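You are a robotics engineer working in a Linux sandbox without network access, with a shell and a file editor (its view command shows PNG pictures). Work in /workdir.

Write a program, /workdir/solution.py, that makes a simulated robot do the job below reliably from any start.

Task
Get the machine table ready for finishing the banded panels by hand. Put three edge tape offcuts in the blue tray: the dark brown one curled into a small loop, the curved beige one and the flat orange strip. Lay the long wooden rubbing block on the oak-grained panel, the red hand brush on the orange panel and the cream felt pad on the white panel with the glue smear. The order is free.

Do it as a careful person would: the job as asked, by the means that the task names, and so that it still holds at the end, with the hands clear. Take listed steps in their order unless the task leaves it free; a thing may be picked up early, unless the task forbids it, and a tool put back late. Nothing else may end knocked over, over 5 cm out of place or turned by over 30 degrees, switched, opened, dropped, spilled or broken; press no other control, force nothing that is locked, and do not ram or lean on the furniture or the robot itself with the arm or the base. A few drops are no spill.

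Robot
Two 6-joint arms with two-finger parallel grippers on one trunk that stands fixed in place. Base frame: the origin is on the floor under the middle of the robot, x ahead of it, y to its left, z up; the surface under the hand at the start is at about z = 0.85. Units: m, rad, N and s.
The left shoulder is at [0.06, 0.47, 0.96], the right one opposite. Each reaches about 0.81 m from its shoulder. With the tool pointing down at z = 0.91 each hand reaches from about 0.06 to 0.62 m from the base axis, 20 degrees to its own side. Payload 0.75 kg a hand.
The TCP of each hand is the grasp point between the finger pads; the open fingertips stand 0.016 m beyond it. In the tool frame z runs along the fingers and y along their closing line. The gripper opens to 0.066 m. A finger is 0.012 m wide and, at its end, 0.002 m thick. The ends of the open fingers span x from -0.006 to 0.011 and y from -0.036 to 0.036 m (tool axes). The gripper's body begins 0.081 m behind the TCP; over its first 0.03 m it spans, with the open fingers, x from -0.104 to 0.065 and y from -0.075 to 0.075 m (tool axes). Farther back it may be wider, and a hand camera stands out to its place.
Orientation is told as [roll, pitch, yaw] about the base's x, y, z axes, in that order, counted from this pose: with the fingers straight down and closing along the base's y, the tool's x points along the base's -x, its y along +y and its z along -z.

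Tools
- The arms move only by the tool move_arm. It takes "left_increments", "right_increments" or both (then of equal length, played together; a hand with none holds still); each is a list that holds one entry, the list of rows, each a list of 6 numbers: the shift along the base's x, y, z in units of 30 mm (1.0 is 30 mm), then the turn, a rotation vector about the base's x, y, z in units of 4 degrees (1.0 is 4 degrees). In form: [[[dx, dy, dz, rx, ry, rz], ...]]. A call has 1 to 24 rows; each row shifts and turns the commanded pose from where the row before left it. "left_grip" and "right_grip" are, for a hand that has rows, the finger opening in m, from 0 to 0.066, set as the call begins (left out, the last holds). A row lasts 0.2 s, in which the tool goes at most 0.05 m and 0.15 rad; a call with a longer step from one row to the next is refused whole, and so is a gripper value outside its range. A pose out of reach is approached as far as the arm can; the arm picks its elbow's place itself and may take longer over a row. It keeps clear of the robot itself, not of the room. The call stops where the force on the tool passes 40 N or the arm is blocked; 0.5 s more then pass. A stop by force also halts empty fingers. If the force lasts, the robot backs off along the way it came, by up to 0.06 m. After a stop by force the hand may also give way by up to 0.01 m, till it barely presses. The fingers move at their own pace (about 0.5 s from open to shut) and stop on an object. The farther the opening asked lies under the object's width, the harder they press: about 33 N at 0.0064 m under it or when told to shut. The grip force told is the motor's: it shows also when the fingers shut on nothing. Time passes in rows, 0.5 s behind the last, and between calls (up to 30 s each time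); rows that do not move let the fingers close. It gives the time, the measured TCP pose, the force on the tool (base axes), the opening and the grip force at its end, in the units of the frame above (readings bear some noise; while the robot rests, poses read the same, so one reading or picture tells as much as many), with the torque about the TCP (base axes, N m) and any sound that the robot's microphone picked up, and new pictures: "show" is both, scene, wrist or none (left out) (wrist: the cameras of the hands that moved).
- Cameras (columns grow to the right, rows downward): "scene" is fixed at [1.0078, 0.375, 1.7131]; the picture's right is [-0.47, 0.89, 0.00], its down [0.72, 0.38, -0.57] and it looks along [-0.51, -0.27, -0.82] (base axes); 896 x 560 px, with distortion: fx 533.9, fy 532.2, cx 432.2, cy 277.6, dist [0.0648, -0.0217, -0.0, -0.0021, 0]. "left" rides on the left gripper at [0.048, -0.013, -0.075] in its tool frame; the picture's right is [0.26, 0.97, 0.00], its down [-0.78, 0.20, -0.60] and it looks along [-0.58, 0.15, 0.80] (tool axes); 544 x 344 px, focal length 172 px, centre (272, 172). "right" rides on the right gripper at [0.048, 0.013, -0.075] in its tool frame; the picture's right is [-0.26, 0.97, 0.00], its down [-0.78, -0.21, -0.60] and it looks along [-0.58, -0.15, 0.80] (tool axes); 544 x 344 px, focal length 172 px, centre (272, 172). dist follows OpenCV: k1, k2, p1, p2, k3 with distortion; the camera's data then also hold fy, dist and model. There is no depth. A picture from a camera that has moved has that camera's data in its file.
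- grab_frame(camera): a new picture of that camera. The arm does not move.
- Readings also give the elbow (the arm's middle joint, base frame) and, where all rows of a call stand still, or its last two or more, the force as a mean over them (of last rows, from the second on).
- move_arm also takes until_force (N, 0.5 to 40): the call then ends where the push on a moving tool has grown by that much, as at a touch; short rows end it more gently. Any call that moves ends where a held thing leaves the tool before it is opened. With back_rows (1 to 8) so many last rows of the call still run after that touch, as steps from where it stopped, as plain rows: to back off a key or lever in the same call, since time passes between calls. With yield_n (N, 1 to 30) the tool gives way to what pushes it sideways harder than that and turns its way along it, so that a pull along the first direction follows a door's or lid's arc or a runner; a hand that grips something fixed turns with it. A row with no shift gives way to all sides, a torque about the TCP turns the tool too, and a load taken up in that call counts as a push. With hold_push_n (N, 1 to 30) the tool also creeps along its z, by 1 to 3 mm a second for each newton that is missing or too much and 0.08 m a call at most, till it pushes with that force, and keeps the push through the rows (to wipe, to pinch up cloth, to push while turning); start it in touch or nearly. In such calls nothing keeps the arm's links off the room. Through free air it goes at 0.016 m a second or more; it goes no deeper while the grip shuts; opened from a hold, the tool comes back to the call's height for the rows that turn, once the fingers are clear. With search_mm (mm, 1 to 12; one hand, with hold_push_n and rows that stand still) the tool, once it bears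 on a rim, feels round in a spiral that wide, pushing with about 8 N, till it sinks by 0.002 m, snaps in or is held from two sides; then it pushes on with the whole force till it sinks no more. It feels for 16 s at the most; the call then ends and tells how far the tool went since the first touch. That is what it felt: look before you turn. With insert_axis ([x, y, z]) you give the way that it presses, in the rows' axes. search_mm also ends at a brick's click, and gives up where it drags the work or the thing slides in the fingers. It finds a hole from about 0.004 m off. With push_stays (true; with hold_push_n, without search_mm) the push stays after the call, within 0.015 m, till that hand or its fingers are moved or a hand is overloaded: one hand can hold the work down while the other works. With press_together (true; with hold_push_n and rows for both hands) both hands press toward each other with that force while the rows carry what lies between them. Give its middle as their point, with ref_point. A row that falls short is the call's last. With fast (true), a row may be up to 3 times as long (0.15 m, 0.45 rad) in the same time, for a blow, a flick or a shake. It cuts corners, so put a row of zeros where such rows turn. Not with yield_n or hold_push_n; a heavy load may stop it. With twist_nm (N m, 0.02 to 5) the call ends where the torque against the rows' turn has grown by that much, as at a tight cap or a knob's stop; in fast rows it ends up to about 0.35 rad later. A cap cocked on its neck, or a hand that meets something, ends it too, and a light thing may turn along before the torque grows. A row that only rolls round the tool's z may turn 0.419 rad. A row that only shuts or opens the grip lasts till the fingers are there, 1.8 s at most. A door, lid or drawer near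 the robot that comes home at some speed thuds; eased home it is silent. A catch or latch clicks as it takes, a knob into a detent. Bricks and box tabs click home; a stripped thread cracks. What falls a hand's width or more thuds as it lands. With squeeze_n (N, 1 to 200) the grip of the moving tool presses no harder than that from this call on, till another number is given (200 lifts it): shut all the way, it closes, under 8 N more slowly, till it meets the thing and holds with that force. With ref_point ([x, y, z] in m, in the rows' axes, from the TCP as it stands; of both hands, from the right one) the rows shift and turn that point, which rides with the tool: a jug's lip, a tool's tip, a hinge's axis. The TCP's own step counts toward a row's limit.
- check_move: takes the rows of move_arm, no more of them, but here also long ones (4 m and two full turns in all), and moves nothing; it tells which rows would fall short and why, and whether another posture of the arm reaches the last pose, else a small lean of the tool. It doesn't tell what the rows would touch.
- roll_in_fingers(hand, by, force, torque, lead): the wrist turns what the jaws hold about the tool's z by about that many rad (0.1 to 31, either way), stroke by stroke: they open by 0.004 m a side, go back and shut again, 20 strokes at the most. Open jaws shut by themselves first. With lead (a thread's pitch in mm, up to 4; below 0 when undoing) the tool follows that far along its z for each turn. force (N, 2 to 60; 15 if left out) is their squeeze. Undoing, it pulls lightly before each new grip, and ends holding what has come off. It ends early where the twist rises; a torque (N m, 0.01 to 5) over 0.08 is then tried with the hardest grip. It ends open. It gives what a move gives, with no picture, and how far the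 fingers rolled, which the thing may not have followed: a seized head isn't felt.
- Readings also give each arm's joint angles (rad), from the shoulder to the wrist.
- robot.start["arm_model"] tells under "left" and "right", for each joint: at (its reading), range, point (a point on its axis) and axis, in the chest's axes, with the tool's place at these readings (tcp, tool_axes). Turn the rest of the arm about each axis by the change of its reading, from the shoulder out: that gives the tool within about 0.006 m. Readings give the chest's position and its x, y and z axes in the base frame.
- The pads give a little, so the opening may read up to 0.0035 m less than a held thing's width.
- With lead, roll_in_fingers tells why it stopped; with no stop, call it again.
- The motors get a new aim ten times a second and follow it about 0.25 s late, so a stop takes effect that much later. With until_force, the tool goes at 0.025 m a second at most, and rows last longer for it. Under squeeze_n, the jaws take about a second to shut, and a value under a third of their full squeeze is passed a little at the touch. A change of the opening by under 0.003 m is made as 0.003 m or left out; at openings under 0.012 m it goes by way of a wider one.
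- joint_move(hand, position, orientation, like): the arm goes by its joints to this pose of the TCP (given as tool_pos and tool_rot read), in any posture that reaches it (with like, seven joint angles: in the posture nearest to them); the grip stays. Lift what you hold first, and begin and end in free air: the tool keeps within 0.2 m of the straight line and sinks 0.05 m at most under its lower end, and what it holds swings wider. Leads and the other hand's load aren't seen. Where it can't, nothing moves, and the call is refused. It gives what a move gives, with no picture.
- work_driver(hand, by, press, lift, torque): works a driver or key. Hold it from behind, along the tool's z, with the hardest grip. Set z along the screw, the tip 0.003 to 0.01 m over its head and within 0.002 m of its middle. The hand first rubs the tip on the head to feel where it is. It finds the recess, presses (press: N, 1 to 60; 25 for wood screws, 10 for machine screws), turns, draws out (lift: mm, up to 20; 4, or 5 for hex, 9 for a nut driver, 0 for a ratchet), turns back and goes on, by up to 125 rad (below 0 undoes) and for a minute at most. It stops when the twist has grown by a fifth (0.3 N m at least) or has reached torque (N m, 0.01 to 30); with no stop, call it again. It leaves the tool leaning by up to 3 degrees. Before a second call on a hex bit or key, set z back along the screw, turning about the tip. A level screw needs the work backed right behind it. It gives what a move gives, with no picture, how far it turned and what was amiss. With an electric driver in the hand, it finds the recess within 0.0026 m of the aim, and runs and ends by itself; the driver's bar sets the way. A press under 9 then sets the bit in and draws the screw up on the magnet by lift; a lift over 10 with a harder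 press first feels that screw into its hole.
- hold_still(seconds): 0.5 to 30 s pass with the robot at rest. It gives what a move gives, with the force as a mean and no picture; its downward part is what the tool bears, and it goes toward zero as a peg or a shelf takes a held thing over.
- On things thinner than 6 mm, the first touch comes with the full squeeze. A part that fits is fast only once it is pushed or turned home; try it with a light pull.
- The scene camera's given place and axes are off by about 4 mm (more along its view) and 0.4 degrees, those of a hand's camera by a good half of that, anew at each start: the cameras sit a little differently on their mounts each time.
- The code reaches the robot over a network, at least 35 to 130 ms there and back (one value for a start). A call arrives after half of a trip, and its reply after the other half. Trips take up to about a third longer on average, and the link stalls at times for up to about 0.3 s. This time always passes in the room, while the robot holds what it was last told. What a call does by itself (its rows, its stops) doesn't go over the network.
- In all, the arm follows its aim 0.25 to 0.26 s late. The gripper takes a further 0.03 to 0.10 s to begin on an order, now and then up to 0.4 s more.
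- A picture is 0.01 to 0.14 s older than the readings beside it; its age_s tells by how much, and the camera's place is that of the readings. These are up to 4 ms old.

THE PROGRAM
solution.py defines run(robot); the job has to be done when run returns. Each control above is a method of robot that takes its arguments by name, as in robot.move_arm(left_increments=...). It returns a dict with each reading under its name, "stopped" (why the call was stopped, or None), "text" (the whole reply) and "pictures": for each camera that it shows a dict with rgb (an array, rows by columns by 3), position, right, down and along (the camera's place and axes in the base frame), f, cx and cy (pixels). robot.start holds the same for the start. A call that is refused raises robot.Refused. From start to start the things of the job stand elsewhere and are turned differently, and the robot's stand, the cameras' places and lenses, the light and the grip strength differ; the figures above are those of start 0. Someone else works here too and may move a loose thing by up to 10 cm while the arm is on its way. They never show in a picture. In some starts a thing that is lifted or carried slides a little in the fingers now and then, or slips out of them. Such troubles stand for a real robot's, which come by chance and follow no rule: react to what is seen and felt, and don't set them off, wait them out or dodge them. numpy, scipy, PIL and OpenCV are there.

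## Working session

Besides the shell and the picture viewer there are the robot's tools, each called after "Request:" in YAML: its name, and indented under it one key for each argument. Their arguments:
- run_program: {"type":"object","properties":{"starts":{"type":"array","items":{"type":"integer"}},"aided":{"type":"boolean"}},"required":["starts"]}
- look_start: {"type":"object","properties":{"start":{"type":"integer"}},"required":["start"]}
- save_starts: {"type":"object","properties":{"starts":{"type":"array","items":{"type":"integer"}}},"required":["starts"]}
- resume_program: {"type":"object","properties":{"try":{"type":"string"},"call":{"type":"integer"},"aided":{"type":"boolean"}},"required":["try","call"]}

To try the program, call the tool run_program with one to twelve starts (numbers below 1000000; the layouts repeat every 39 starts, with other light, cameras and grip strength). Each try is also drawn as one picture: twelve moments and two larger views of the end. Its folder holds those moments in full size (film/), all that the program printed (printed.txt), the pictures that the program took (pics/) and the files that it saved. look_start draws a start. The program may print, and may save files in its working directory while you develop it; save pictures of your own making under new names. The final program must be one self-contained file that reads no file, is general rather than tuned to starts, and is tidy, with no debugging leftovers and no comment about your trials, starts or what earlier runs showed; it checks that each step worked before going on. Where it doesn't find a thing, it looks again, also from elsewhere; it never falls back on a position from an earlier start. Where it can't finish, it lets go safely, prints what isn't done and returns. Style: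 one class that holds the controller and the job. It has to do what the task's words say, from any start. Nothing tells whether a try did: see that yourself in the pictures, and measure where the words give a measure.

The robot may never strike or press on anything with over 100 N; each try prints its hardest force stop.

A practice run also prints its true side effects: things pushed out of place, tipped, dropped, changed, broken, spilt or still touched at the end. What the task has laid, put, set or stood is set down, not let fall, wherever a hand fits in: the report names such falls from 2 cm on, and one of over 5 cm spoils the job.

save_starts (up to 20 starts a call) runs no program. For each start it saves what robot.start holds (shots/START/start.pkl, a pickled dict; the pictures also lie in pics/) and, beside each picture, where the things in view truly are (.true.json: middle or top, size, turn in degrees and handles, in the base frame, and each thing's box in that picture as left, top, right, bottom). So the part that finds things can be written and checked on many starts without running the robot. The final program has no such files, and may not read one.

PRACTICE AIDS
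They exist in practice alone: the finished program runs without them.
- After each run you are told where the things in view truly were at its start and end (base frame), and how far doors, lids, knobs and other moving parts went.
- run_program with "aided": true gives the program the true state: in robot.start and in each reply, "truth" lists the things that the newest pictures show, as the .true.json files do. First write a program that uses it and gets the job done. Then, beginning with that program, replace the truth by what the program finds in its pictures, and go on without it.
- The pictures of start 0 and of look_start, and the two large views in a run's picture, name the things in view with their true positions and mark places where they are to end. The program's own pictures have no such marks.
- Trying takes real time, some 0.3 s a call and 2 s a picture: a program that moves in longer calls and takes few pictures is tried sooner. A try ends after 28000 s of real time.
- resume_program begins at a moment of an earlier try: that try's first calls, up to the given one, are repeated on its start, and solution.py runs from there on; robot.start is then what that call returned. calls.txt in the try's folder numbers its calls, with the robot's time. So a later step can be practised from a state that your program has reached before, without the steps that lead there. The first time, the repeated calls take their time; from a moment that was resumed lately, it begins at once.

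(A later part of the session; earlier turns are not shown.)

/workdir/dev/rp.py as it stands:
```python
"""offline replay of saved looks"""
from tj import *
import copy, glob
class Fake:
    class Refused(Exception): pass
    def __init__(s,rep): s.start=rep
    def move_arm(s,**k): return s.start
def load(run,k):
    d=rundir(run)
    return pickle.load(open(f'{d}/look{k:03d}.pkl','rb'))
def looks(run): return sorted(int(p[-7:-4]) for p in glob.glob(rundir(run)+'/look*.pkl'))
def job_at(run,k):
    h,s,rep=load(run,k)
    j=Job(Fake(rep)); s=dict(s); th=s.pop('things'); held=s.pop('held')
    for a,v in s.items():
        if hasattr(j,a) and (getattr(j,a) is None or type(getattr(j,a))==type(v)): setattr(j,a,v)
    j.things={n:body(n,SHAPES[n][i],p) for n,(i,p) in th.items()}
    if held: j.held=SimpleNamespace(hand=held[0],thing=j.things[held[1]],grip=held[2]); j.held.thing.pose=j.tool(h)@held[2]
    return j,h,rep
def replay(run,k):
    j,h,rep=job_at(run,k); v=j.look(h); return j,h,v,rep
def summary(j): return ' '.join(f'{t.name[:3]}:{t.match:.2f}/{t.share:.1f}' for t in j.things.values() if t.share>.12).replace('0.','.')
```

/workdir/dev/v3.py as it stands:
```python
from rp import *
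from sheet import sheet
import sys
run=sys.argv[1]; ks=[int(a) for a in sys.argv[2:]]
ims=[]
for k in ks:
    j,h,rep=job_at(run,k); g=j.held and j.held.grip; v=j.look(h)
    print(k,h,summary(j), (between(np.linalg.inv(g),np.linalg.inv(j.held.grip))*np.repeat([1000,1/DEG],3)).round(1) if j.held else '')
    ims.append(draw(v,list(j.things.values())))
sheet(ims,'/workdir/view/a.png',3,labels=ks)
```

```bash
cd /workdir/runs/014_start1; ls | head -20; ls | wc -l; cut -c1-220 log.txt | sed -n 1,140p
```

```text
calls.txt
film
film.png
fit000.jpg
fit001.jpg
fit002.jpg
fit003.jpg
fit004.jpg
fit005.jpg
fit006.jpg
fit007.jpg
fit008.jpg
fit009.jpg
fit010.jpg
fit011.jpg
fit012.jpg
fit013.jpg
fit014.jpg
fit015.jpg
fit016.jpg
323
SURVEY
  #0 c6 scene edge 0.2130 -0.2 tra:.99/1.0 ora:.92/1.0 oak:.98/1.0 whi:.98/1.0 bru:.95/1.0 blo:1.00/1.0
  #1 c7 l t19 z1.080 err[-9.8 -1.4 5.6][-4.0 -0.1 2.2] d11.4 tra:.91/.6<13> ora:.90/1.0<9> oak:.92/.2<11> bru:.86/.8 blo:.87/.4<12> pad:.68/1.0<11> loo:.97/1.0<10> cur:.99/1.0
  #2 c8 r t20 z1.074 err[-6.4 -5.8 -3.2][-2.6 0.2 0.7] d9.2 tra:.71/.4<13> ora:.95/.4<9> oak:.99/.8<11> whi:.95/.9<15> blo:.99/1.0<10> pad:.64/1.0<12> str:.98/.6<11> cur:.96/1.0
  #3 c9 scene edge 0.2210 -0.2 tra:.99/1.0 ora:.92/1.0 oak:.97/1.0 whi:.98/1.0 bru:.95/1.0 blo:1.00/1.0 pad:.96/1.0 str:1.00/.7 loo:.94/1.0 cur:.87/1.0
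PLAN brush c9 cost 4.6 (1.9) left at [-71.1 0.0] tilt 30 open 0.06 
  #4 c12 l t26 z0.969 err[-0.3 2.9 -2.7][-4.4 -0.3 3.2] d8.4 ora:.78/.6 bru:.94/.9 loo:.86/.5 cur:.96/.1
    settle x1 miss[-1.4 0.3 -0.9][-0.1 0.5 0.2] F[1.0, 0.4, 8.3]
  #5 c14 l t28 z0.953 err[1.0 2.7 -4.8][-4.1 -0.8 3.3] d2.5 ora:.76/.7 bru:.92/.9
    settle x1 miss[0.0 0.1 -0.3][0.2 -0.0 0.1] F[3.2, -0.3, -11.2]
  #6 c16 l t30 z0.956 err[1.8 1.6 -5.1][-4.3 -0.7 3.5] d1.4 ora:.79/.7 bru:.91/.9 loo:.61/.2
    settle x3 miss[0.3 0.5 0.7][-0.1 -0.2 -0.1] F[12.0, -4.6, -3.1]
    closed 0.0214 33.2
  #7 c22 l t36 z0.934 err[3.0 8.5 -6.5][-2.4 -0.6 7.4] d7.2 dgrip[-8.1 0.6 2.5][0.7 -3.1 0.5] w0.0214 bru:.96/.5<13>
      load true tilt 4 z [0.863, 0.958] | mine tilt 5 z 0.854 0.952
LAY brush c 22
    force [23.8, -20.9, -1.3] c 24 span 0.556
  #8 c25 l t44 z0.975 err[-2.5 3.5 -2.0][-3.5 0.7 2.5] d8.7 dgrip[0.0 0.0 0.0][0.0 0.0 0.0] w0.0214 ora:.88/.4 oak:.97/.2 bru:.99/.5
      load true tilt 6 z [0.902, 1.011] | mine tilt 6 z 0.920 0.995
    settle x4 miss[1.4 3.4 -3.2][0.3 0.1 0.1] F[14.1, -9.7, -2.5]
  #9 c30 l t49 z0.933 err[-5.2 4.0 -2.0][-3.6 1.0 2.8] d2.8 dgrip[0.0 0.0 0.0][0.0 0.0 0.0] w0.0214 ora:.84/.3 bru:.96/.5
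      load true tilt 8 z [0.858, 0.975] | mine tilt 8 z 0.880 0.959
    settle x4 miss[1.0 -1.5 4.8][-0.2 -0.7 -0.0] F[-16.8, 13.9, 5.9]
  #10 c38 l t58 z1.034 err[-4.7 1.5 -2.8][-3.3 0.2 1.8] d2.6 ora:.98/.6 bru:.90/.8
    find curve near  False 
  #11 c39 scene edge 0.2210 -0.2 tra:.80/1.0 ora:.90/1.0 oak:.99/1.0 whi:.95/1.0 bru:.95/1.0 blo:1.00/1.0 pad:.96/1.0 str:1.00/.7 loo:.66/1.0 cur:.00/1.0
PLAN block c39 cost 2.2 (1.2) right at [-46.1 0.0] tilt 30 open 0.058 
  #12 c44 r t73 z0.981 err[-0.4 -0.1 -0.2][-1.6 -1.3 2.3] d4.2 tra:.95/.4 oak:.92/.5 whi:.97/.7 blo:.97/.8 str:1.00/1.0
    settle x2 miss[1.3 1.1 0.4][0.3 0.1 -0.3] F[-8.1, -9.2, -0.5]
  #13 c47 r t76 z0.915 err[-0.4 0.6 0.4][-1.6 -0.8 2.7] d0.9 tra:.93/.2 oak:1.00/.4 whi:.91/.5 blo:.96/1.0 str:.79/.3
    settle x2 miss[1.0 0.6 0.1][-0.0 -0.1 -0.1] F[-6.8, -9.7, 1.1]
    closed 0.0314 32.7
  #14 c52 r t82 z0.901 err[-0.1 0.8 0.5][-1.5 -0.5 2.9] d0.3 dgrip[-1.0 0.0 -0.1][0.1 -0.3 1.0] w0.0314 tra:1.00/.1 whi:.85/.2 blo:.93/.8
      load true tilt 0 z [0.876, 0.908] | mine tilt 1 z 0.874 0.908
LAY block c 52
  #15 c55 r t88 z0.902 err[-1.5 2.8 -2.9][-3.2 -0.5 1.2] d4.2 dgrip[0.0 0.0 0.0][0.0 0.0 0.0] w0.0314 tra:.51/.2 oak:.98/.4 blo:.99/.8
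      load true tilt 1 z [0.874, 0.91] | mine tilt 2 z 0.872 0.911
    settle x2 miss[1.5 0.1 1.1][0.1 -0.4 0.2] F[24.2, 8.2, -2.9]
  #16 c58 r t91 z0.910 err[-1.4 3.0 -3.3][-3.6 -0.3 0.8] d0.5 dgrip[0.0 0.0 0.0][0.0 0.0 0.0] w0.0314 tra:.38/.2 oak:1.00/.4 blo:.99/.8
      load true tilt 1 z [0.883, 0.92] | mine tilt 0 z 0.885 0.917
    settle x4 miss[0.6 -0.1 1.8][-0.1 -0.4 0.1] F[5.5, 0.1, 6.5]
  #17 c66 r t99 z0.968 err[-0.9 2.0 -3.0][-2.4 -0.5 0.7] d1.2 tra:.79/.4 ora:.98/.2 oak:.99/.6 bru:.78/.3 blo:.98/.8
  #18 c67 scene edge 0.2220 -0.2 tra:.99/1.0 ora:.91/1.0 oak:.98/1.0 whi:.78/1.0 bru:.94/1.0 blo:.96/1.0 pad:.95/1.0 str:.99/.7 loo:.97/1.0 cur:.88/1.0
PLAN pad c67 cost 0.6 (0.1) right at [-3.3 0.0] tilt -0 open 0.066 
    find pad near  False 
  #19 c70 r t108 z0.976 err[2.5 -0.9 -3.7][-2.0 -1.0 1.5] d4.5 tra:.93/.3 whi:.86/.8 pad:.32/1.0
RECOVER c 70 None the pad is not where it was seen
SURVEY
  #20 c73 scene edge 0.2210 -0.2 tra:.99/1.0 ora:.91/1.0 oak:.99/1.0 whi:.99/1.0 bru:.95/1.0 blo:.95/1.0 pad:.96/1.0 str:1.00/.7 loo:.96/1.0 cur:.87/1.0
  #21 c74 l t115 z1.079 err[-5.1 -0.1 1.8][-4.2 -0.3 2.5] d4.9 tra:.92/.4 ora:.90/.8 oak:.98/.2 bru:.98/1.0 pad:.93/1.0 loo:.98/1.0 cur:.99/1.0
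  #22 c75 r t116 z1.077 err[1.5 -2.7 -2.8][-2.7 0.3 0.7] d2.2 tra:.92/.4 ora:.96/.3 oak:.99/.7 whi:.95/.9 bru:.93/.4 blo:.92/1.0 pad:.64/1.0 str:.99/.6 cur:.95/1.0
  #23 c76 scene edge 0.2220 -0.2 tra:.99/1.0 ora:.91/1.0 oak:.98/1.0 whi:.99/1.0 bru:.94/1.0 blo:.96/1.0 pad:.96/1.0 str:1.00/.7 loo:.95/1.0 cur:.88/1.0
PLAN pad c76 cost 0.6 (0.1) right at [-3.3 0.0] tilt -0 open 0.066 
  #24 c79 r t124 z0.982 err[0.6 -1.1 5.3][-1.3 -0.1 1.8] d8.3 tra:.92/.3 whi:.98/.8 pad:.69/1.0
    settle x2 miss[0.1 0.7 -0.3][-0.1 -0.1 0.2] F[-6.7, -9.7, 1.4]
  #25 c82 r t128 z0.906 err[-2.6 -1.8 4.7][-1.1 -0.1 2.4] d3.3 tra:.88/.1 whi:.95/.8<8> pad:.73/1.0
    settle x2 miss[-0.3 0.0 -0.2][-0.1 0.1 -0.2] F[-11.1, -11.0, 4.9]
    closed 0.0483 3.1
RECOVER c 85 stopped in row 3 (right hand): the held thing left the tool; the commanded pose is now the measured one stopped in row 3 (right hand): the held thing left the tool; the commanded pose 
SURVEY
  #26 c90 scene edge 0.2210 -0.2 tra:.99/1.0 ora:.91/1.0 oak:.96/1.0 whi:.98/1.0 bru:.96/1.0 blo:.96/1.0 pad:.93/1.0 str:1.00/.7 loo:.96/1.0 cur:.88/1.0
  #27 c91 l t143 z1.081 err[-5.6 -0.1 3.5][-3.9 -0.2 2.6] d1.8 tra:.94/.4 ora:.90/.8 oak:.99/.2 bru:.98/1.0 pad:.86/1.0 loo:.97/1.0 cur:.99/1.0
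  #28 c92 r t144 z1.069 err[1.3 -3.2 -2.2][-2.7 0.2 0.8] d8.1 tra:.97/.4 ora:.93/.3 oak:.98/.7 whi:.95/.9 bru:.90/.3 blo:.94/1.0 pad:.62/1.0 str:.96/.5 cur:.97/1.0
  #29 c93 scene edge 0.2220 -0.2 tra:.99/1.0 ora:.91/1.0 oak:.96/1.0 whi:.99/1.0 bru:.95/1.0 blo:.96/1.0 pad:.93/1.0 str:1.00/.7 loo:.96/1.0 cur:.88/1.0
PLAN pad c93 cost 0.6 (0.1) right at [-3.3 0.0] tilt -0 open 0.066 
  #30 c96 r t152 z0.980 err[0.6 -1.0 4.1][-1.3 -0.3 1.7] d6.7 tra:.92/.3 whi:.98/.8 pad:.71/1.0
    settle x2 miss[-0.7 0.3 -0.2][0.2 0.2 0.0] F[-7.1, -10.1, -1.3]
  #31 c99 r t155 z0.906 err[-2.1 -1.9 3.6][-1.2 -0.3 2.5] d2.8 tra:.82/.1 whi:.95/.8 pad:.77/1.0
    settle x1 miss[-1.2 -0.5 -0.2][-0.3 -0.0 -0.3] F[0.5, 1.8, 6.6]
    closed 0.0461 8.1
RECOVER c 101 stopped in row 2 (right hand): the held thing left the tool; the commanded pose is now the measured one stopped in row 2 (right hand): the held thing left the tool; the commanded pose 
SURVEY
  #32 c106 scene edge 0.2220 -0.2 tra:.99/1.0 ora:.90/1.0 oak:.98/1.0 whi:.99/1.0 bru:.95/1.0 blo:.96/1.0 pad:.97/1.0 str:1.00/.7 loo:.96/1.0 cur:.88/1.0
  #33 c107 l t170 z1.082 err[-5.5 -0.4 4.5][-3.8 -0.2 2.6] d1.1 tra:.93/.4 ora:.90/.8 oak:.99/.2 bru:.98/1.0 pad:.93/1.0 loo:.98/1.0 cur:.99/1.0
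    find pad near  False 
  #34 c108 r t170 z1.070 err[1.1 -3.3 -2.6][-2.7 0.2 0.9] d7.0 tra:.96/.4 ora:.96/.3 oak:.98/.7 whi:.95/.9 bru:.89/.4 blo:.94/1.0 pad:.52/1.0 str:.98/.6 cur:.96/1.0
  #35 c109 scene edge 0.2220 -0.2 tra:.99/1.0 ora:.91/1.0 oak:.99/1.0 whi:.99/1.0 bru:.94/1.0 blo:.96/1.0 pad:.98/1.0 str:1.00/.7 loo:.96/1.0 cur:.88/1.0
PLAN pad c109 cost 0.6 (0.1) right at [-3.3 0.0] tilt -0 open 0.066 
    find pad near  False 
  #36 c112 r t179 z0.973 err[2.5 -1.9 -3.7][-1.9 -1.1 1.7] d2.2 tra:.90/.3 whi:.86/.8 pad:.25/1.0
RECOVER c 112 None the pad is not where it was seen
SURVEY
  #37 c115 scene edge 0.2220 -0.2 tra:.99/1.0 ora:.91/1.0 oak:.99/1.0 whi:.99/1.0 bru:.95/1.0 blo:.96/1.0 pad:.97/1.0 str:1.00/.7 loo:.97/1.0 cur:.88/1.0
  #38 c116 l t186 z1.083 err[-5.5 -0.7 5.0][-3.8 -0.1 2.6] d0.5 tra:.93/.4 ora:.90/.8 oak:.99/.2 bru:.96/1.0 pad:.93/1.0 loo:.97/1.0 cur:.99/1.0
    find pad near  False 
  #39 c117 r t188 z1.077 err[1.7 -3.0 -3.1][-2.6 0.2 0.8] d1.4 tra:.85/.4 ora:.96/.3 oak:.98/.8 whi:.95/.9 bru:.91/.4 blo:.93/1.0 pad:.55/1.0 str:.96/.7 cur:.96/1.0
  #40 c118 scene edge 0.2220 -0.2 tra:.99/1.0 ora:.91/1.0 oak:.97/1.0 whi:.99/1.0 bru:.95/1.0 blo:.96/1.0 pad:.98/1.0 str:1.00/.7 loo:.96/1.0 cur:.87/1.0
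PLAN pad c118 cost 0.6 (0.1) right at [-3.3 0.0] tilt -0 open 0.066 
  #41 c121 r t196 z0.983 err[0.6 -1.5 4.7][-1.2 -0.2 1.9] d8.0 tra:.95/.3 whi:.97/.8 pad:.69/1.0
    settle x2 miss[-0.3 0.3 -1.2][-0.0 -0.1 0.3] F[-6.5, -10.1, 2.1]
  #42 c124 r t200 z0.906 err[-2.4 -1.5 4.6][-1.1 -0.2 2.6] d3.0 tra:.89/.1 whi:.93/.8<8> pad:.69/1.0
    settle x1 miss[0.1 0.8 1.0][-0.0 0.2 0.1] F[-5.9, -5.9, -4.4]
  #43 c126 r t201 z0.909 err[-3.8 -1.4 5.4][-0.8 -0.7 2.6] d1.6 tra:.81/.2 whi:.95/.7<9> pad:.82/1.0
    settle x2 miss[-0.7 -0.4 0.3][-0.4 0.2 0.1] F[-9.0, -10.9, 0.3]
    closed 0.047 5.1
RECOVER c 129 stopped in row 1 (right hand): the held thing left the tool; the commanded pose is now the measured one stopped in row 1 (right hand): the held thing left the tool; the commanded pose 
SURVEY
  #44 c134 scene edge 0.2220 -0.2 tra:.99/1.0 ora:.91/1.0 oak:.98/1.0 whi:.99/1.0 bru:.95/1.0 blo:.96/1.0 pad:.96/1.0 str:1.00/.7 loo:.96/1.0 cur:.88/1.0
  #45 c135 l t216 z1.083 err[-5.1 -0.4 4.9][-3.8 -0.1 2.6] d0.5 tra:.93/.4 ora:.89/.8 oak:.99/.2 bru:.99/1.0 pad:.92/1.0 loo:.97/1.0 cur:.99/1.0
    find pad near  False 
  #46 c136 r t217 z1.068 err[0.7 -2.5 -2.7][-2.7 0.1 0.9] d9.3 tra:.96/.4 ora:.95/.3 oak:.98/.7 whi:.94/.9 bru:.94/.3 blo:.94/1.0 pad:.40/1.0 str:.96/.5 cur:.98/1.0
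  #47 c137 scene edge 0.2220 -0.2 tra:.99/1.0 ora:.91/1.0 oak:.98/1.0 whi:.99/1.0 bru:.95/1.0 blo:.96/1.0 pad:.95/1.0 str:1.00/.7 loo:.96/1.0 cur:.88/1.0
PLAN pad c137 cost 0.6 (0.1) right at [-3.3 0.0] tilt -0 open 0.066 
  #48 c140 r t225 z0.982 err[0.2 -1.3 4.8][-1.2 -0.3 1.8] d7.6 tra:.96/.3 whi:.98/.8 pad:.69/1.0
    settle x2 miss[0.5 0.7 -1.1][0.2 0.1 -0.2] F[-9.3, -9.5, -0.7]
  #49 c143 r t229 z0.906 err[-2.6 -1.7 5.2][-1.0 -0.2 2.7] d2.8 tra:.83/.1 whi:.88/.7 pad:.71/1.0
    settle x2 miss[0.1 -1.4 0.3][-0.2 0.1 0.4] F[-8.4, -15.8, 8.6]
    closed 0.048 4.0
RECOVER c 146 stopped in row 2 (right hand): the held thing left the tool; the commanded pose is now the measured one stopped in row 2 (right hand): the held thing left the tool; the commanded pose 
SURVEY
  #50 c151 scene edge 0.2220 -0.2 tra:.99/1.0 ora:.91/1.0 oak:.97/1.0 whi:.99/1.0 bru:.95/1.0 blo:.95/1.0 pad:.95/1.0 str:1.00/.7 loo:.95/1.0 cur:.88/1.0
  #51 c152 l t244 z1.083 err[-5.2 -1.1 5.2][-3.7 -0.1 2.7] d0.8 tra:.92/.4 ora:.89/.8 oak:.98/.2 bru:.97/1.0 pad:.94/1.0 loo:.97/1.0 cur:.99/1.0
  #52 c153 r t245 z1.069 err[1.5 -2.9 -1.8][-2.7 0.2 0.9] d8.2 tra:.97/.4 ora:.90/.3 oak:.99/.7 whi:.95/.9 bru:.94/.3 blo:.95/1.0 pad:.58/1.0 str:.94/.4 cur:.97/1.0
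  #53 c154 scene edge 0.2220 -0.2 tra:.99/1.0 ora:.91/1.0 oak:.97/1.0 whi:.99/1.0 bru:.94/1.0 blo:.96/1.0 pad:.96/1.0 str:1.00/.7 loo:.97/1.0 cur:.88/1.0
PLAN pad c154 cost 0.6 (0.1) right at [-3.3 0.0] tilt -0 open 0.066 
    find pad near  False 
  #54 c157 r t253 z0.972 err[2.5 -1.7 -3.3][-1.8 -1.1 1.6] d2.2 tra:.94/.3 whi:.95/.8 pad:.38/1.0
RECOVER c 157 None the pad is not where it was seen
SURVEY
  #55 c160 scene edge 0.2220 -0.2 tra:.99/1.0 ora:.90/1.0 oak:.98/1.0 whi:.99/1.0 bru:.95/1.0 blo:.96/1.0 pad:.96/1.0 str:1.00/.7 loo:.96/1.0 cur:.87/1.0
  #56 c161 l t261 z1.083 err[-5.6 -1.6 5.5][-3.6 -0.1 2.7] d0.7 tra:.90/.4 ora:.89/.8 oak:.98/.2 bru:.98/1.0 pad:.92/1.0 loo:.97/1.0 cur:.99/1.0
  #57 c162 r t262 z1.076 err[1.3 -3.1 -3.1][-2.7 0.2 0.9] d1.8 tra:.92/.4 ora:.96/.3 oak:.98/.7 whi:.96/.9 bru:.93/.4 blo:.94/1.0 pad:.61/1.0 str:.98/.6 cur:.96/1.0
  #58 c163 scene edge 0.2220 -0.2 tra:.99/1.0 ora:.91/1.0 oak:.98/1.0 whi:.99/1.0 bru:.94/1.0 blo:.95/1.0 pad:.95/1.0 str:1.00/.7 loo:.97/1.0 cur:.88/1.0
PLAN pad c163 cost 0.6 (0.1) right at [-3.3 0.0] tilt -0 open 0.066 
  #59 c166 r t270 z0.981 err[0.2 -0.8 4.7][-1.2 -0.3 1.8] d8.2 tra:.95/.3 whi:.99/.8 pad:.73/1.0
    settle x2 miss[0.5 0.7 -0.0][0.2 0.1 -0.0] F[-6.7, -10.3, -1.9]
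  #60 c169 r t274 z0.908 err[-3.0 -1.8 5.7][-1.0 -0.2 2.6] d3.6 tra:.86/.1 whi:.92/.7<8> pad:.81/1.0
    settle x1 miss[-0.6 -1.6 0.9][-0.0 0.1 0.1] F[0.7, 2.5, 14.3]
    closed 0.048 3.0
RECOVER c 171 stopped in row 4 (right hand): the held thing left the tool; the commanded pose is now the measured one stopped in row 4 (right hand): the held thing left the tool; the commanded pose 
SURVEY
  #61 c176 scene edge 0.2220 -0.2 tra:.99/1.0 ora:.91/1.0 oak:.98/1.0 whi:.99/1.0 bru:.95/1.0 blo:.96/1.0 pad:.97/1.0 str:1.00/.7 loo:.97/1.0 cur:.88/1.0
  #62 c177 l t289 z1.083 err[-5.6 -1.2 5.6][-3.7 -0.1 2.7] d0.4 tra:.94/.4 ora:.89/.8 oak:.96/.2 bru:.97/1.0 pad:.93/1.0 loo:.97/1.0 cur:.99/1.0
  #63 c178 r t290 z1.069 err[1.5 -2.9 -2.1][-2.8 0.3 0.8] d9.1 tra:.96/.4 ora:.92/.3 oak:.98/.7 whi:.95/.9 bru:.97/.3 blo:.92/1.0 pad:.59/1.0 str:.98/.4 cur:.97/1.0
  #64 c179 scene edge 0.2220 -0.2 tra:.99/1.0 ora:.90/1.0 oak:.95/1.0 whi:1.00/1.0 bru:.95/1.0 blo:.95/1.0 pad:.96/1.0 str:1.00/.7 loo:.95/1.0 cur:.87/1.0
PLAN pad c179 cost 0.6 (0.1) right at [-3.3 0.0] tilt -0 open 0.066 
    find pad near  False 
  #65 c182 r t298 z0.978 err[1.3 -1.4 1.7][-1.5 -0.5 1.8] d4.1 tra:.95/.3 whi:.98/.8 pad:.54/1.0
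    settle x3 miss[-0.6 0.3 -1.4][-0.2 0.1 -0.1] F[6.1, 9.3, -3.0]
  #66 c186 r t302 z0.908 err[-2.0 -0.0 3.7][-1.2 -0.3 2.7] d4.1 whi:.93/.7 pad:.68/1.0
```

View /workdir/start0/pics/000_scene.png

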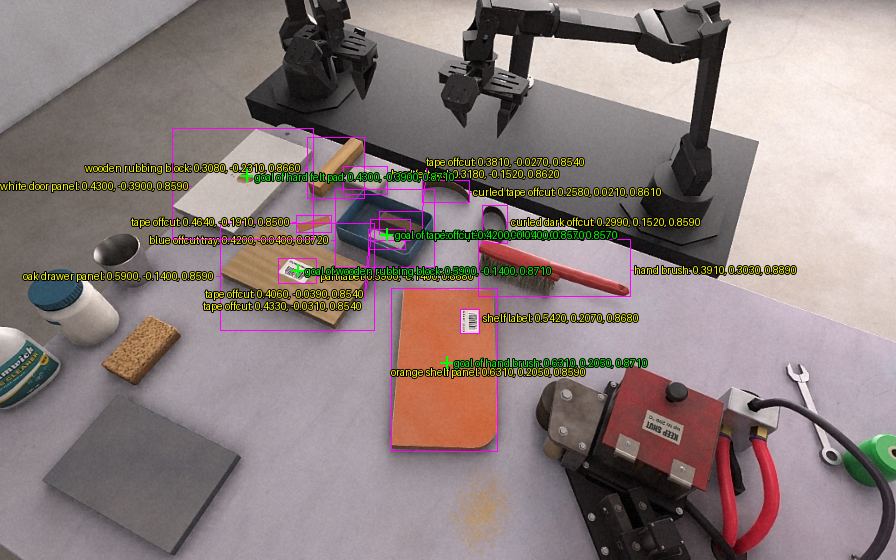

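```bash
cd /workdir/runs/014_start1; grep -n "PLAN curve" log.txt | head -3; awk '/PLAN curve/{f=1} f' log.txt | cut -c1-200 | head -70
```

```text
188:PLAN curve c230 cost 1.4 (0.3) right at [-0.4 12.2] tilt 20 open 0.022 
PLAN curve c230 cost 1.4 (0.3) right at [-0.4 12.2] tilt 20 open 0.022 
  #85 c234 r t386 z0.976 err[-1.4 1.3 -0.5][-1.1 -1.8 1.3] d8.3 tra:.95/.8 ora:.80/.5 oak:.98/.3 bru:.97/1.0 blo:.80/.2 cur:.95/.7
    settle x2 miss[-0.6 -0.0 -0.3][-0.1 0.0 0.1] F[-6.3, -13.9, -1.6]
  #86 c237 r t390 z0.903 err[-3.1 1.8 -1.3][-1.1 -1.9 1.7] d1.9 tra:.94/.5 ora:.66/.4 bru:.98/1.0 pad:.99/.1 cur:.94/.7
    settle x1 miss[-0.2 -1.9 0.1][-0.3 -0.3 -0.1] F[1.5, 1.3, 6.4]
    closed 0.0018 33.1
  #87 c241 r t395 z0.896 err[-3.8 1.9 -1.6][-0.6 -2.3 1.7] d0.7 dgrip[-4.8 -1.2 0.8][-1.5 -2.3 -3.5] w0.0018 pad:.97/.1 cur:.91/.5
      load true tilt 1 z [0.875, 0.898] | mine tilt 3 z 0.871 0.898
LAY curve c 241
  #88 c244 r t401 z0.932 err[-1.5 0.9 -1.9][-1.2 -1.3 0.6] d2.5 dgrip[0.0 0.0 0.0][0.0 0.0 0.0] w0.0018 tra:.96/.4 blo:.93/.2 cur:.96/.5
      load true tilt 5 z [0.905, 0.936] | mine tilt 2 z 0.910 0.934
    settle x4 miss[-1.6 -0.6 -0.3][-0.1 0.2 -0.0] F[1.9, 1.6, 4.8]
  #89 c249 r t405 z0.895 err[-1.0 1.7 0.9][0.7 -0.7 0.5] d3.0 dgrip[0.8 -1.3 -2.1][0.4 -16.3 2.9] w0.0018 tra:.77/.3 cur:.87/.5
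      load true tilt 3 z [0.866, 0.895] | mine tilt 18 z 0.859 0.914
RECOVER c 249 None the curve has shifted in the fingers
    find pad near  False 
    find strip near  False 
  #90 c252 scene edge 0.2220 -0.2 tra:.90/1.0 ora:.91/1.0 oak:.98/1.0 whi:.98/1.0 bru:.94/1.0 blo:.96/1.0 pad:.03/1.0 str:.00/1.0 loo:.96/1.0 cur:.87/.5
  #91 c253 r t408 z0.904 err[-2.2 1.0 0.2][0.2 -0.8 1.0] d1.5 dgrip[0.0 0.0 0.0][0.0 0.0 0.0] w0.0018 tra:.98/.3 cur:.93/.5
      load true tilt 3 z [0.875, 0.904] | mine tilt 17 z 0.868 0.922
LAY curve c 253
  #92 c256 r t412 z0.933 err[-1.0 1.0 0.1][-1.3 -1.5 0.5] d1.2 dgrip[7.8 0.2 7.3][0.6 17.1 -7.1] w0.0018 tra:.98/.4 oak:.88/.3 blo:1.00/.2 cur:.97/.5
      load true tilt 21 z [0.891, 0.952] | mine tilt 19 z 0.889 0.946
RECOVER c 256 None the curve has shifted in the fingers
    find pad near  False 
    find strip near  False 
  #93 c258 scene edge 0.2220 -0.2 tra:.89/1.0 ora:.91/1.0 oak:.98/1.0 whi:.99/1.0 bru:.97/1.0 blo:.96/1.0 pad:.16/1.0 str:.00/1.0 loo:.95/1.0 cur:.97/.5
  #94 c259 r t414 z0.944 err[-1.9 1.3 0.3][-1.7 -1.6 0.6] d1.0 dgrip[0.0 0.0 0.0][0.0 0.0 0.0] w0.0018 tra:.96/.4 oak:.99/.3 blo:.92/.3 cur:1.00/.5
      load true tilt 21 z [0.902, 0.962] | mine tilt 19 z 0.899 0.957
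LAY curve c 259
  #95 c262 r t418 z0.941 err[-3.3 0.9 -2.4][-1.7 -1.5 0.9] d3.1 dgrip[0.0 0.0 0.0][0.0 0.0 0.0] w0.0018 tra:.82/.4 blo:.95/.4 cur:.98/.5
      load true tilt 2 z [0.916, 0.942] | mine tilt 0 z 0.914 0.936
    settle x2 miss[0.4 0.6 -0.8][0.1 -0.1 0.2] F[-12.2, -13.5, -0.9]
  #96 c265 r t422 z0.901 err[-2.8 1.2 0.8][0.8 -1.2 0.9] d3.3 dgrip[0.2 -0.9 -0.1][0.5 -11.9 1.8] w0.0018 tra:.76/.3 blo:1.00/.2 cur:.94/.5
      load true tilt 2 z [0.873, 0.899] | mine tilt 15 z 0.862 0.911
RECOVER c 265 None the curve has shifted in the fingers
    find pad near  False 
    find strip near  False 
  #97 c267 scene edge 0.2220 -0.2 tra:.91/1.0 ora:.91/1.0 oak:.98/1.0 whi:.98/1.0 bru:.95/1.0 blo:.96/1.0 pad:.02/1.0 str:.00/1.0 loo:.96/1.0 cur:.94/.5
  #98 c268 r t424 z0.906 err[-3.2 0.7 -0.4][-0.2 -1.2 1.4] d1.3 dgrip[0.0 0.0 0.0][0.0 0.0 0.0] w0.0018 tra:.95/.3 blo:.96/.2 cur:.93/.5
      load true tilt 2 z [0.88, 0.906] | mine tilt 13 z 0.869 0.916
LAY curve c 268
  #99 c271 r t427 z0.943 err[-2.1 0.6 -1.0][-1.5 -1.7 0.9] d1.3 dgrip[0.6 0.5 1.7][0.1 13.1 -1.9] w0.0018 tra:.96/.4 oak:.99/.1 blo:.93/.3 cur:.98/.5
      load true tilt 15 z [0.905, 0.956] | mine tilt 15 z 0.899 0.949
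RECOVER c 271 None the curve has shifted in the fingers
    find pad near  False 
    find strip near  False 
  #100 c273 scene edge 0.2220 -0.2 tra:.95/1.0 ora:.90/1.0 oak:.99/1.0 whi:.99/1.0 bru:.95/1.0 blo:.96/1.0 pad:.16/1.0 str:.00/1.0 loo:.96/1.0 cur:.98/.5
  #101 c274 r t430 z0.956 err[-2.0 0.6 -0.2][-1.3 -1.5 0.8] d0.8 dgrip[0.0 0.0 0.0][0.0 0.0 0.0] w0.0018 tra:.97/.5 oak:.99/.3 blo:.94/.4 cur:.95/.5
      load true tilt 15 z [0.917, 0.969] | mine tilt 15 z 0.913 0.962
LAY curve c 274
  #102 c277 r t434 z0.946 err[-3.2 0.6 -2.4][-1.5 -1.5 1.1] d2.5 dgrip[0.0 0.0 0.0][0.0 0.0 0.0] w0.0018 tra:.85/.4 blo:.94/.4 cur:.98/.5
      load true tilt 1 z [0.922, 0.946] | mine tilt 0 z 0.917 0.939
    settle x2 miss[0.0 -0.6 -0.8][0.2 -0.0 0.1] F[-13.8, -11.7, -0.3]
  #103 c280 r t437 z0.899 err[-4.6 0.7 -2.3][-2.0 -1.5 1.4] d1.4 dgrip[0.1 -0.8 -0.2][-0.0 -13.5 1.9] w0.0018 tra:.80/.3 blo:1.00/.2 cur:.98/.5
      load true tilt 1 z [0.876, 0.899] | mine tilt 13 z 0.860 0.907
RECOVER c 280 None the curve has shifted in the fingers
    find pad near  False 
    find strip near  False 
  #104 c282 scene edge 0.2220 -0.2 tra:.91/1.0 ora:.91/1.0 oak:.98/1.0 whi:.97/1.0 bru:.95/1.0 blo:.96/1.0 pad:.01/1.0 str:.00/1.0 loo:.97/1.0 cur:.98/.5
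  #105 c283 r t439 z0.906 err[-4.5 1.1 -2.4][-2.2 -1.5 0.9] d0.4 dgrip[0.0 0.0 0.0][0.0 0.0 0.0] w0.0018 tra:.85/.3 blo:1.00/.2 cur:.96/.5
      load true tilt 1 z [0.882, 0.906] | mine tilt 13 z 0.867 0.913
LAY curve c 283
  #106 c286 r t442 z0.945 err[-2.1 1.1 -1.1][-1.6 -1.7 0.6] d2.7 dgrip[0.0 0.0 0.0][0.0 0.0 0.0] w0.0018 tra:.95/.4 blo:.97/.6 cur:.94/.5
      load true tilt 14 z [0.909, 0.957] | mine tilt 0 z 0.916 0.939
    settle x1 miss[-0.3 0.6 1.1][0.2 -0.2 0.1] F[0.9, -0.5, 5.0]
  #107 c288 r t445 z0.900 err[-2.9 1.0 -1.6][-2.1 -1.7 0.7] d0.9 dgrip[0.0 0.0 0.0][0.0 0.0 0.0] w0.0018 tra:.97/.3 blo:.95/.3 cur:.87/.5
      load true tilt 14 z [0.864, 0.913] | mine tilt 0 z 0.871 0.894
    settle x2 miss[0.5 0.1 0.4][0.5 -0.5 -0.1] F[3.4, 4.9, 10.0]
  #108 c294 r t451 z0.949 err[-1.0 1.8 -0.8][-1.8 -1.4 0.3] d2.2 tra:.93/.5 blo:.93/.5 cur:.90/.9
```

```bash
cd /workdir/runs/014_start27; awk '/PLAN curve/{f=1} f' log.txt | cut -c1-200 | head -60; cat printed.txt | cut -c1-150 | uniq -c
```

```text
PLAN curve c240 cost 1.4 (0.2) right at [5.3 12.2] tilt -15 open 0.022 
  #81 c243 r t382 z0.975 err[-8.7 -5.2 -3.2][1.3 2.1 -3.3] d2.3 tra:.92/.2 ora:.65/.1 whi:.79/.3 cur:.76/1.0 pad:.63/.2
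    settle x2 miss[0.0 -0.7 0.6][0.0 0.0 -0.1] F[-8.9, -17.5, -1.7]
  #82 c246 r t386 z0.906 err[-8.3 -6.2 -0.9][2.4 3.1 -4.4] d2.6 tra:.89/.2 cur:.87/1.0
    settle x2 miss[-0.2 -0.4 -1.0][-0.2 0.1 0.1] F[-9.2, -19.6, -1.2]
    closed 0.003 25.6
  #83 c251 r t391 z0.895 err[-8.3 -6.2 -0.9][2.4 3.1 -4.4] d0.0 dgrip[-3.4 -0.7 1.9][0.9 -4.3 0.8] w0.003 cur:.98/.4
      load true tilt 0 z [0.876, 0.899] | mine tilt 5 z 0.871 0.902
LAY curve c 251
  #84 c254 r t398 z0.935 err[-6.4 -0.6 2.4][5.2 2.0 -6.1] d6.8 dgrip[0.0 0.0 0.0][0.0 0.0 0.0] w0.003 tra:.99/.3 oak:.85/.2 str:.97/.8 cur:.89/.3 pad:.68/.4<10>
      load true tilt 3 z [0.912, 0.94] | mine tilt 2 z 0.912 0.938
    settle x2 miss[-0.3 -0.4 -1.0][-0.1 -0.1 -0.1] F[-15.4, -14.4, -0.4]
  #85 c257 r t401 z0.889 err[-5.5 -0.3 0.8][4.9 0.7 -6.6] d1.9 dgrip[-5.0 0.4 -1.0][2.5 12.7 1.2] w0.003 tra:.95/.2 str:.94/.5 cur:.89/.4 pad:.56/.4<13>
      load true tilt 5 z [0.865, 0.897] | mine tilt 13 z 0.858 0.905
RECOVER c 257 None the curve has shifted in the fingers
    find pad near  False 
  #86 c259 scene edge 0.2230 0.0 tra:.88/1.0 ora:.92/1.0 oak:.98/.9 whi:1.00/1.0 bru:.97/1.0 blo:.99/1.0 str:.58/.9 loo:.96/1.0 cur:.89/.4 pad:.25/.7
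  #87 c260 r t403 z0.899 err[-6.8 -0.6 1.3][4.8 1.4 -6.8] d1.4 dgrip[0.0 0.0 0.0][0.0 0.0 0.0] w0.003 tra:1.00/.2 str:1.00/.5 cur:.93/.4 pad:.61/.4<15>
      load true tilt 6 z [0.873, 0.907] | mine tilt 14 z 0.868 0.915
LAY curve c 260
  #88 c263 r t407 z0.942 err[-5.0 -0.4 7.0][4.3 2.9 -6.7] d5.9 dgrip[2.7 -0.8 3.0][-2.2 -11.5 -1.2] w0.003 tra:.98/.4 oak:.94/.2 str:.47/.1 cur:.94/.3 pad:.73/.3<14>
      load true tilt 9 z [0.912, 0.951] | mine tilt 11 z 0.908 0.952
RECOVER c 263 None the curve has shifted in the fingers
    find pad near  False 
  #89 c265 scene edge 0.2230 0.0 tra:.89/1.0 ora:.92/1.0 oak:.97/.9 whi:1.00/1.0 bru:.97/1.0 blo:1.00/1.0 str:.59/.9 loo:.93/1.0 cur:.94/.3 pad:.33/.7
  #90 c266 r t409 z0.954 err[-4.5 -0.1 7.8][3.9 3.6 -6.5] d1.0 dgrip[0.0 0.0 0.0][0.0 0.0 0.0] w0.003 tra:1.00/.4 oak:.99/.2 str:.76/.2 cur:.94/.3 pad:.68/.4<14>
      load true tilt 9 z [0.924, 0.962] | mine tilt 11 z 0.921 0.964
LAY curve c 266
  #91 c269 r t412 z0.937 err[-4.5 0.4 5.4][3.2 4.4 -6.4] d2.4 dgrip[0.0 0.0 0.0][0.0 0.0 0.0] w0.003 tra:.99/.3 oak:.93/.2 str:1.00/.6 cur:.90/.3 pad:.70/.4
      load true tilt 4 z [0.91, 0.939] | mine tilt 1 z 0.914 0.938
    settle x2 miss[-0.3 -1.0 -1.4][0.0 0.1 -0.3] F[-18.5, -15.7, -2.6]
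  #92 c272 r t415 z0.891 err[-4.2 -0.5 3.5][3.7 2.9 -7.5] d2.2 dgrip[0.0 0.0 0.0][0.0 0.0 0.0] w0.003 tra:1.00/.2 str:1.00/.4 cur:.93/.4 pad:.72/.3<16>
      load true tilt 4 z [0.866, 0.893] | mine tilt 1 z 0.867 0.890
    settle x1 miss[-1.8 0.0 0.8][0.0 -0.0 0.2] F[-13.0, -10.5, -0.1]
  #93 c277 r t421 z0.950 err[-5.0 -0.4 4.6][4.4 3.6 -5.9] d1.4 tra:.96/.3 oak:.93/.2 whi:.26/.2 str:1.00/.5 cur:.73/.7 pad:.61/.4<13>
    find pad near  False 
  #94 c278 scene edge 0.2230 0.0 tra:.95/1.0 ora:.92/1.0 oak:.97/.9 whi:1.00/1.0 bru:.97/1.0 blo:.99/1.0 str:.59/.9 loo:.96/1.0 cur:.71/1.0 pad:.34/.7
PLAN pad c278 cost 0.8 (0.3) right at [3.3 0.0] tilt -0 open 0.066 
  #95 c282 r t431 z0.973 err[-10.4 1.6 1.1][3.8 3.2 -6.5] d6.8 tra:.93/.8 oak:1.00/.3 str:.98/.8 loo:.98/1.0 cur:.96/.4 pad:.95/1.0
    settle x3 miss[0.4 -0.4 -0.0][-0.2 0.1 0.1] F[-11.8, -15.0, -2.9]
  #96 c286 r t435 z0.907 err[-9.7 1.3 0.6][3.8 3.0 -7.8] d0.9 tra:.94/.6 str:1.00/.6 loo:.98/1.0 pad:.92/1.0
    settle x1 miss[-0.2 0.7 1.3][0.3 -0.4 -0.3] F[3.0, 3.3, 6.0]
    closed 0.0489 4.0
RECOVER c 288 stopped in row 3 (right hand): the held thing left the tool; the commanded pose is now the measured one stopped in row 3 (right hand): the held thing left the tool; the commanded pose 
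SURVEY
  #97 c293 scene edge 0.2230 0.0 tra:.94/1.0 ora:.92/1.0 oak:.98/.9 whi:1.00/1.0 bru:.97/1.0 blo:.99/1.0 str:.59/.9 loo:.96/1.0 cur:.77/1.0 pad:.60/1.0
  #98 c294 l t449 z1.072 err[-5.5 2.7 -1.3][1.4 -0.7 -1.1] d0.3 tra:.13/.2 ora:.89/1.0 oak:.98/.1 bru:.95/1.0 loo:1.00/1.0 pad:.65/.5
  #99 c295 r t450 z1.080 err[2.6 1.0 7.0][7.2 0.8 -4.4] d13.9 tra:.99/.8 ora:.96/.5 oak:.98/.8 whi:.84/1.0<8> bru:.93/.7 blo:.89/1.0 str:.69/.4 loo:.93/1.0 cur:.10/.2 pad:.88/1.0
  #100 c296 scene edge 0.2230 0.0 tra:.95/1.0 ora:.92/1.0 oak:.98/.9 whi:1.00/1.0 bru:.97/1.0 blo:1.00/1.0 str:.59/.9 loo:.95/1.0 cur:.79/1.0 pad:.60/1.0
PLAN pad c296 cost 3.0 (2.6) right at [3.3 0.0] tilt -0 open 0.066 
PLAN loop c296 cost 4.0 (1.2) left at [-2.6 -24.7] tilt 40 open 0.022 
  #101 c299 l t460 z0.979 err[-3.9 3.1 0.3][1.5 -1.6 -1.8] d2.3 tra:.94/.8 ora:.96/.3 oak:.93/.2 whi:.88/.2 bru:.97/.3 blo:.79/.4 str:.90/.7 loo:.98/.5 cur:.92/.2
    settle x2 miss[0.7 1.2 -0.9][-0.1 0.1 0.0] F[-7.4, 10.0, 2.4]
  #102 c302 l t464 z0.897 err[-4.3 3.1 -0.3][1.6 -1.4 -2.1] d0.7 tra:.94/.3 bru:1.00/.3 loo:.96/.9
    settle x1 miss[-0.9 -0.0 0.1][0.1 0.1 0.3] F[1.4, -1.2, 6.2]
    closed 0.0048 24.9
  #103 c306 l t469 z0.900 err[-5.9 4.8 0.4][1.4 -1.1 -2.2] d2.4 dgrip[0.0 0.0 0.0][0.0 0.0 0.0] w0.0048 tra:.99/.4 blo:1.00/.2 loo:.96/.5<9>
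      load true tilt 1 z [0.879, 0.897] | mine tilt 1 z 0.879 0.898
LAY loop c 306
    force [-21.1, 21.5, -2.4] c 307 span 0.590
      1 Trying again: stopped in row 2 (right hand): the held thing left the tool; the commanded pose is now the measured one.
      6 Trying again: stopped in row 3 (right hand): the held thing left the tool; the commanded pose is now the measured one.
      1 Trying again: stopped in row 2 (right hand): the held thing left the tool; the commanded pose is now the measured one.
      2 Trying again: the curve has shifted in the fingers.
      1 Trying again: stopped in row 3 (right hand): the held thing left the tool; the commanded pose is now the measured one.
      2 Trying again: stopped in row 2 (right hand): the held thing left the tool; the commanded pose is now the measured one.
      1 Trying again: stopped in row 3 (right hand): the held thing left the tool; the commanded pose is now the measured one.
      1 Not done: the pad has not been laid on the white panel.
```

```bash
cd /workdir/dev; export OMP_NUM_THREADS=1 OPENBLAS_NUM_THREADS=1; python v3.py 14:1 87 88 89 95 96 103; cat sheet.py
```

```text
87 right pad:.97/.1 cur:.91/.5 [-4.8 -1.2  0.8 -1.5 -2.3 -3.5]
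88 right tra:.96/.4 blo:.93/.2 cur:.96/.5 [0. 0. 0. 0. 0. 0.]
89 right tra:.77/.3 cur:.87/.5 [  0.8  -1.3  -2.1   0.4 -16.3   2.9]
95 right tra:.82/.4 blo:.95/.4 cur:.98/.5 [0. 0. 0. 0. 0. 0.]
96 right tra:.76/.3 blo:1.00/.2 cur:.94/.5 [  0.2  -0.9  -0.1   0.5 -11.9   1.8]
103 right tra:.80/.3 blo:1.00/.2 cur:.98/.5 [  0.1  -0.8  -0.2  -0.  -13.5   1.9]
import sys
from PIL import Image, ImageDraw
def sheet(paths,out,cols,scale=1.0,crop=None,labels=None):
    ims=[Image.open(p).convert('RGB') if isinstance(p,str) else p for p in paths]
    if crop: ims=[i.crop(crop) for i in ims]
    ims=[i.resize((int(i.width*scale),int(i.height*scale)),Image.LANCZOS) for i in ims]
    w=max(i.width for i in ims);h=max(i.height for i in ims)
    rows=(len(ims)+cols-1)//cols
    S=Image.new('RGB',(w*cols,h*rows))
    d=ImageDraw.Draw(S)
    for k,i in enumerate(ims):
        S.paste(i,((k%cols)*w,(k//cols)*h))
        d.text(((k%cols)*w+3,(k//cols)*h+3),str(labels[k] if labels else k),fill=(255,255,0))
    S.save(out)
```

View /workdir/view/a.png

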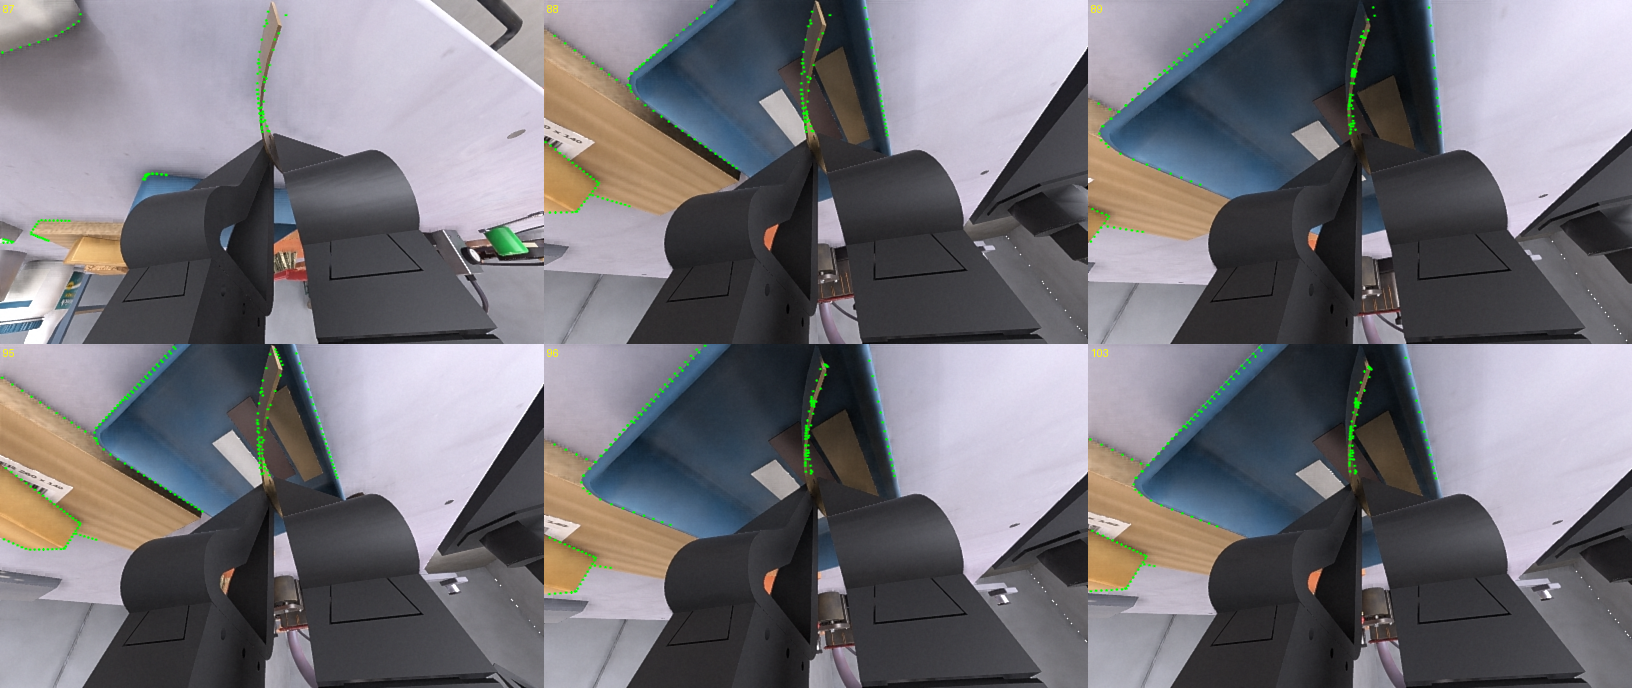

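```bash
cd /workdir/dev; wc -l u*.py; cat u4.py | head -40; cat truth.py | head -50
```

```text
  13 u1.py
  14 u2.py
  19 u3.py
  17 u4.py
  29 u5.py
  92 total
from tj import *
import sys
from sheet import sheet
ims=[]
for i in range(39):
    s=start(i); pic=s['pictures']['scene']; T=true_things(i); v=make_view(pic,camera_pose(pic),T.values())
    big=[T[k] for k in T if k in SUPPORTS or k in('block','brush')]
    aim_camera(v,big,[],2*DEG)
    refine(v,big,list(T.values()),(.008,.01),(14,10,6,4,3))
    e=find_edge(v); dr=_d=None
    import truth; d=truth.truth(i).get('tool drawer')
    print(i,round(e[0,3],4),round(yaw_of(e)/DEG,2),d and round(e[0,3]-d['handles'][0][0],4),end=' | ')
    if str(i) in sys.argv[1:]:
        H=clutter_heights([v],list(T.values()),e); H2=height_map(T.values(),H)
        im=np.clip(sample(v.rgb,project(v,at_height(GRID,TABLE))),0,255).astype(np.uint8).copy()
        ims+=[Image.fromarray(im),Image.fromarray(np.uint8(np.clip((H2-TABLE)/.18,0,1)**.6*255))]
sheet(ims,'../view/a.png',4,.9)
import json,pickle,numpy as np
NAMES={'curled dark offcut':'loop','blue offcut tray':'tray','curled tape offcut':'arc','wooden rubbing block':'block','oak drawer panel':'oak','hand brush':'brush','orange shelf panel':'orange','hard felt pad':'pad','white door panel':'white'}
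def norm(things):
    o={}
    for t in things:
        n=t['name']
        if n in NAMES: o[NAMES[n]]=t
        elif n=='tape offcut' and abs(t['size'][0]-0.07)<0.003: o['strip']=t
        elif n=='tape offcut': o.setdefault('others',[]).append(t)
        else: o[n]=t
    return o
def truth(i):
    o={}
    for c in ['left','right','scene']:
        o.update(norm(json.load(open(f'/workdir/shots/{i}/pics/000_{c}.true.json'))['things']))
    return o
def start(i): return pickle.load(open(f'/workdir/shots/{i}/start.pkl','rb'))
def corners(t):
    a=np.radians(t['yaw']);u=np.array([np.cos(a),np.sin(a)]);v=np.array([-u[1],u[0]]);c=np.array(t['centre'][:2]);L,W=t['size'][:2]
    return np.array([c+u*L/2*i+v*W/2*j for i,j in[(1,1),(1,-1),(-1,-1),(-1,1)]])
```

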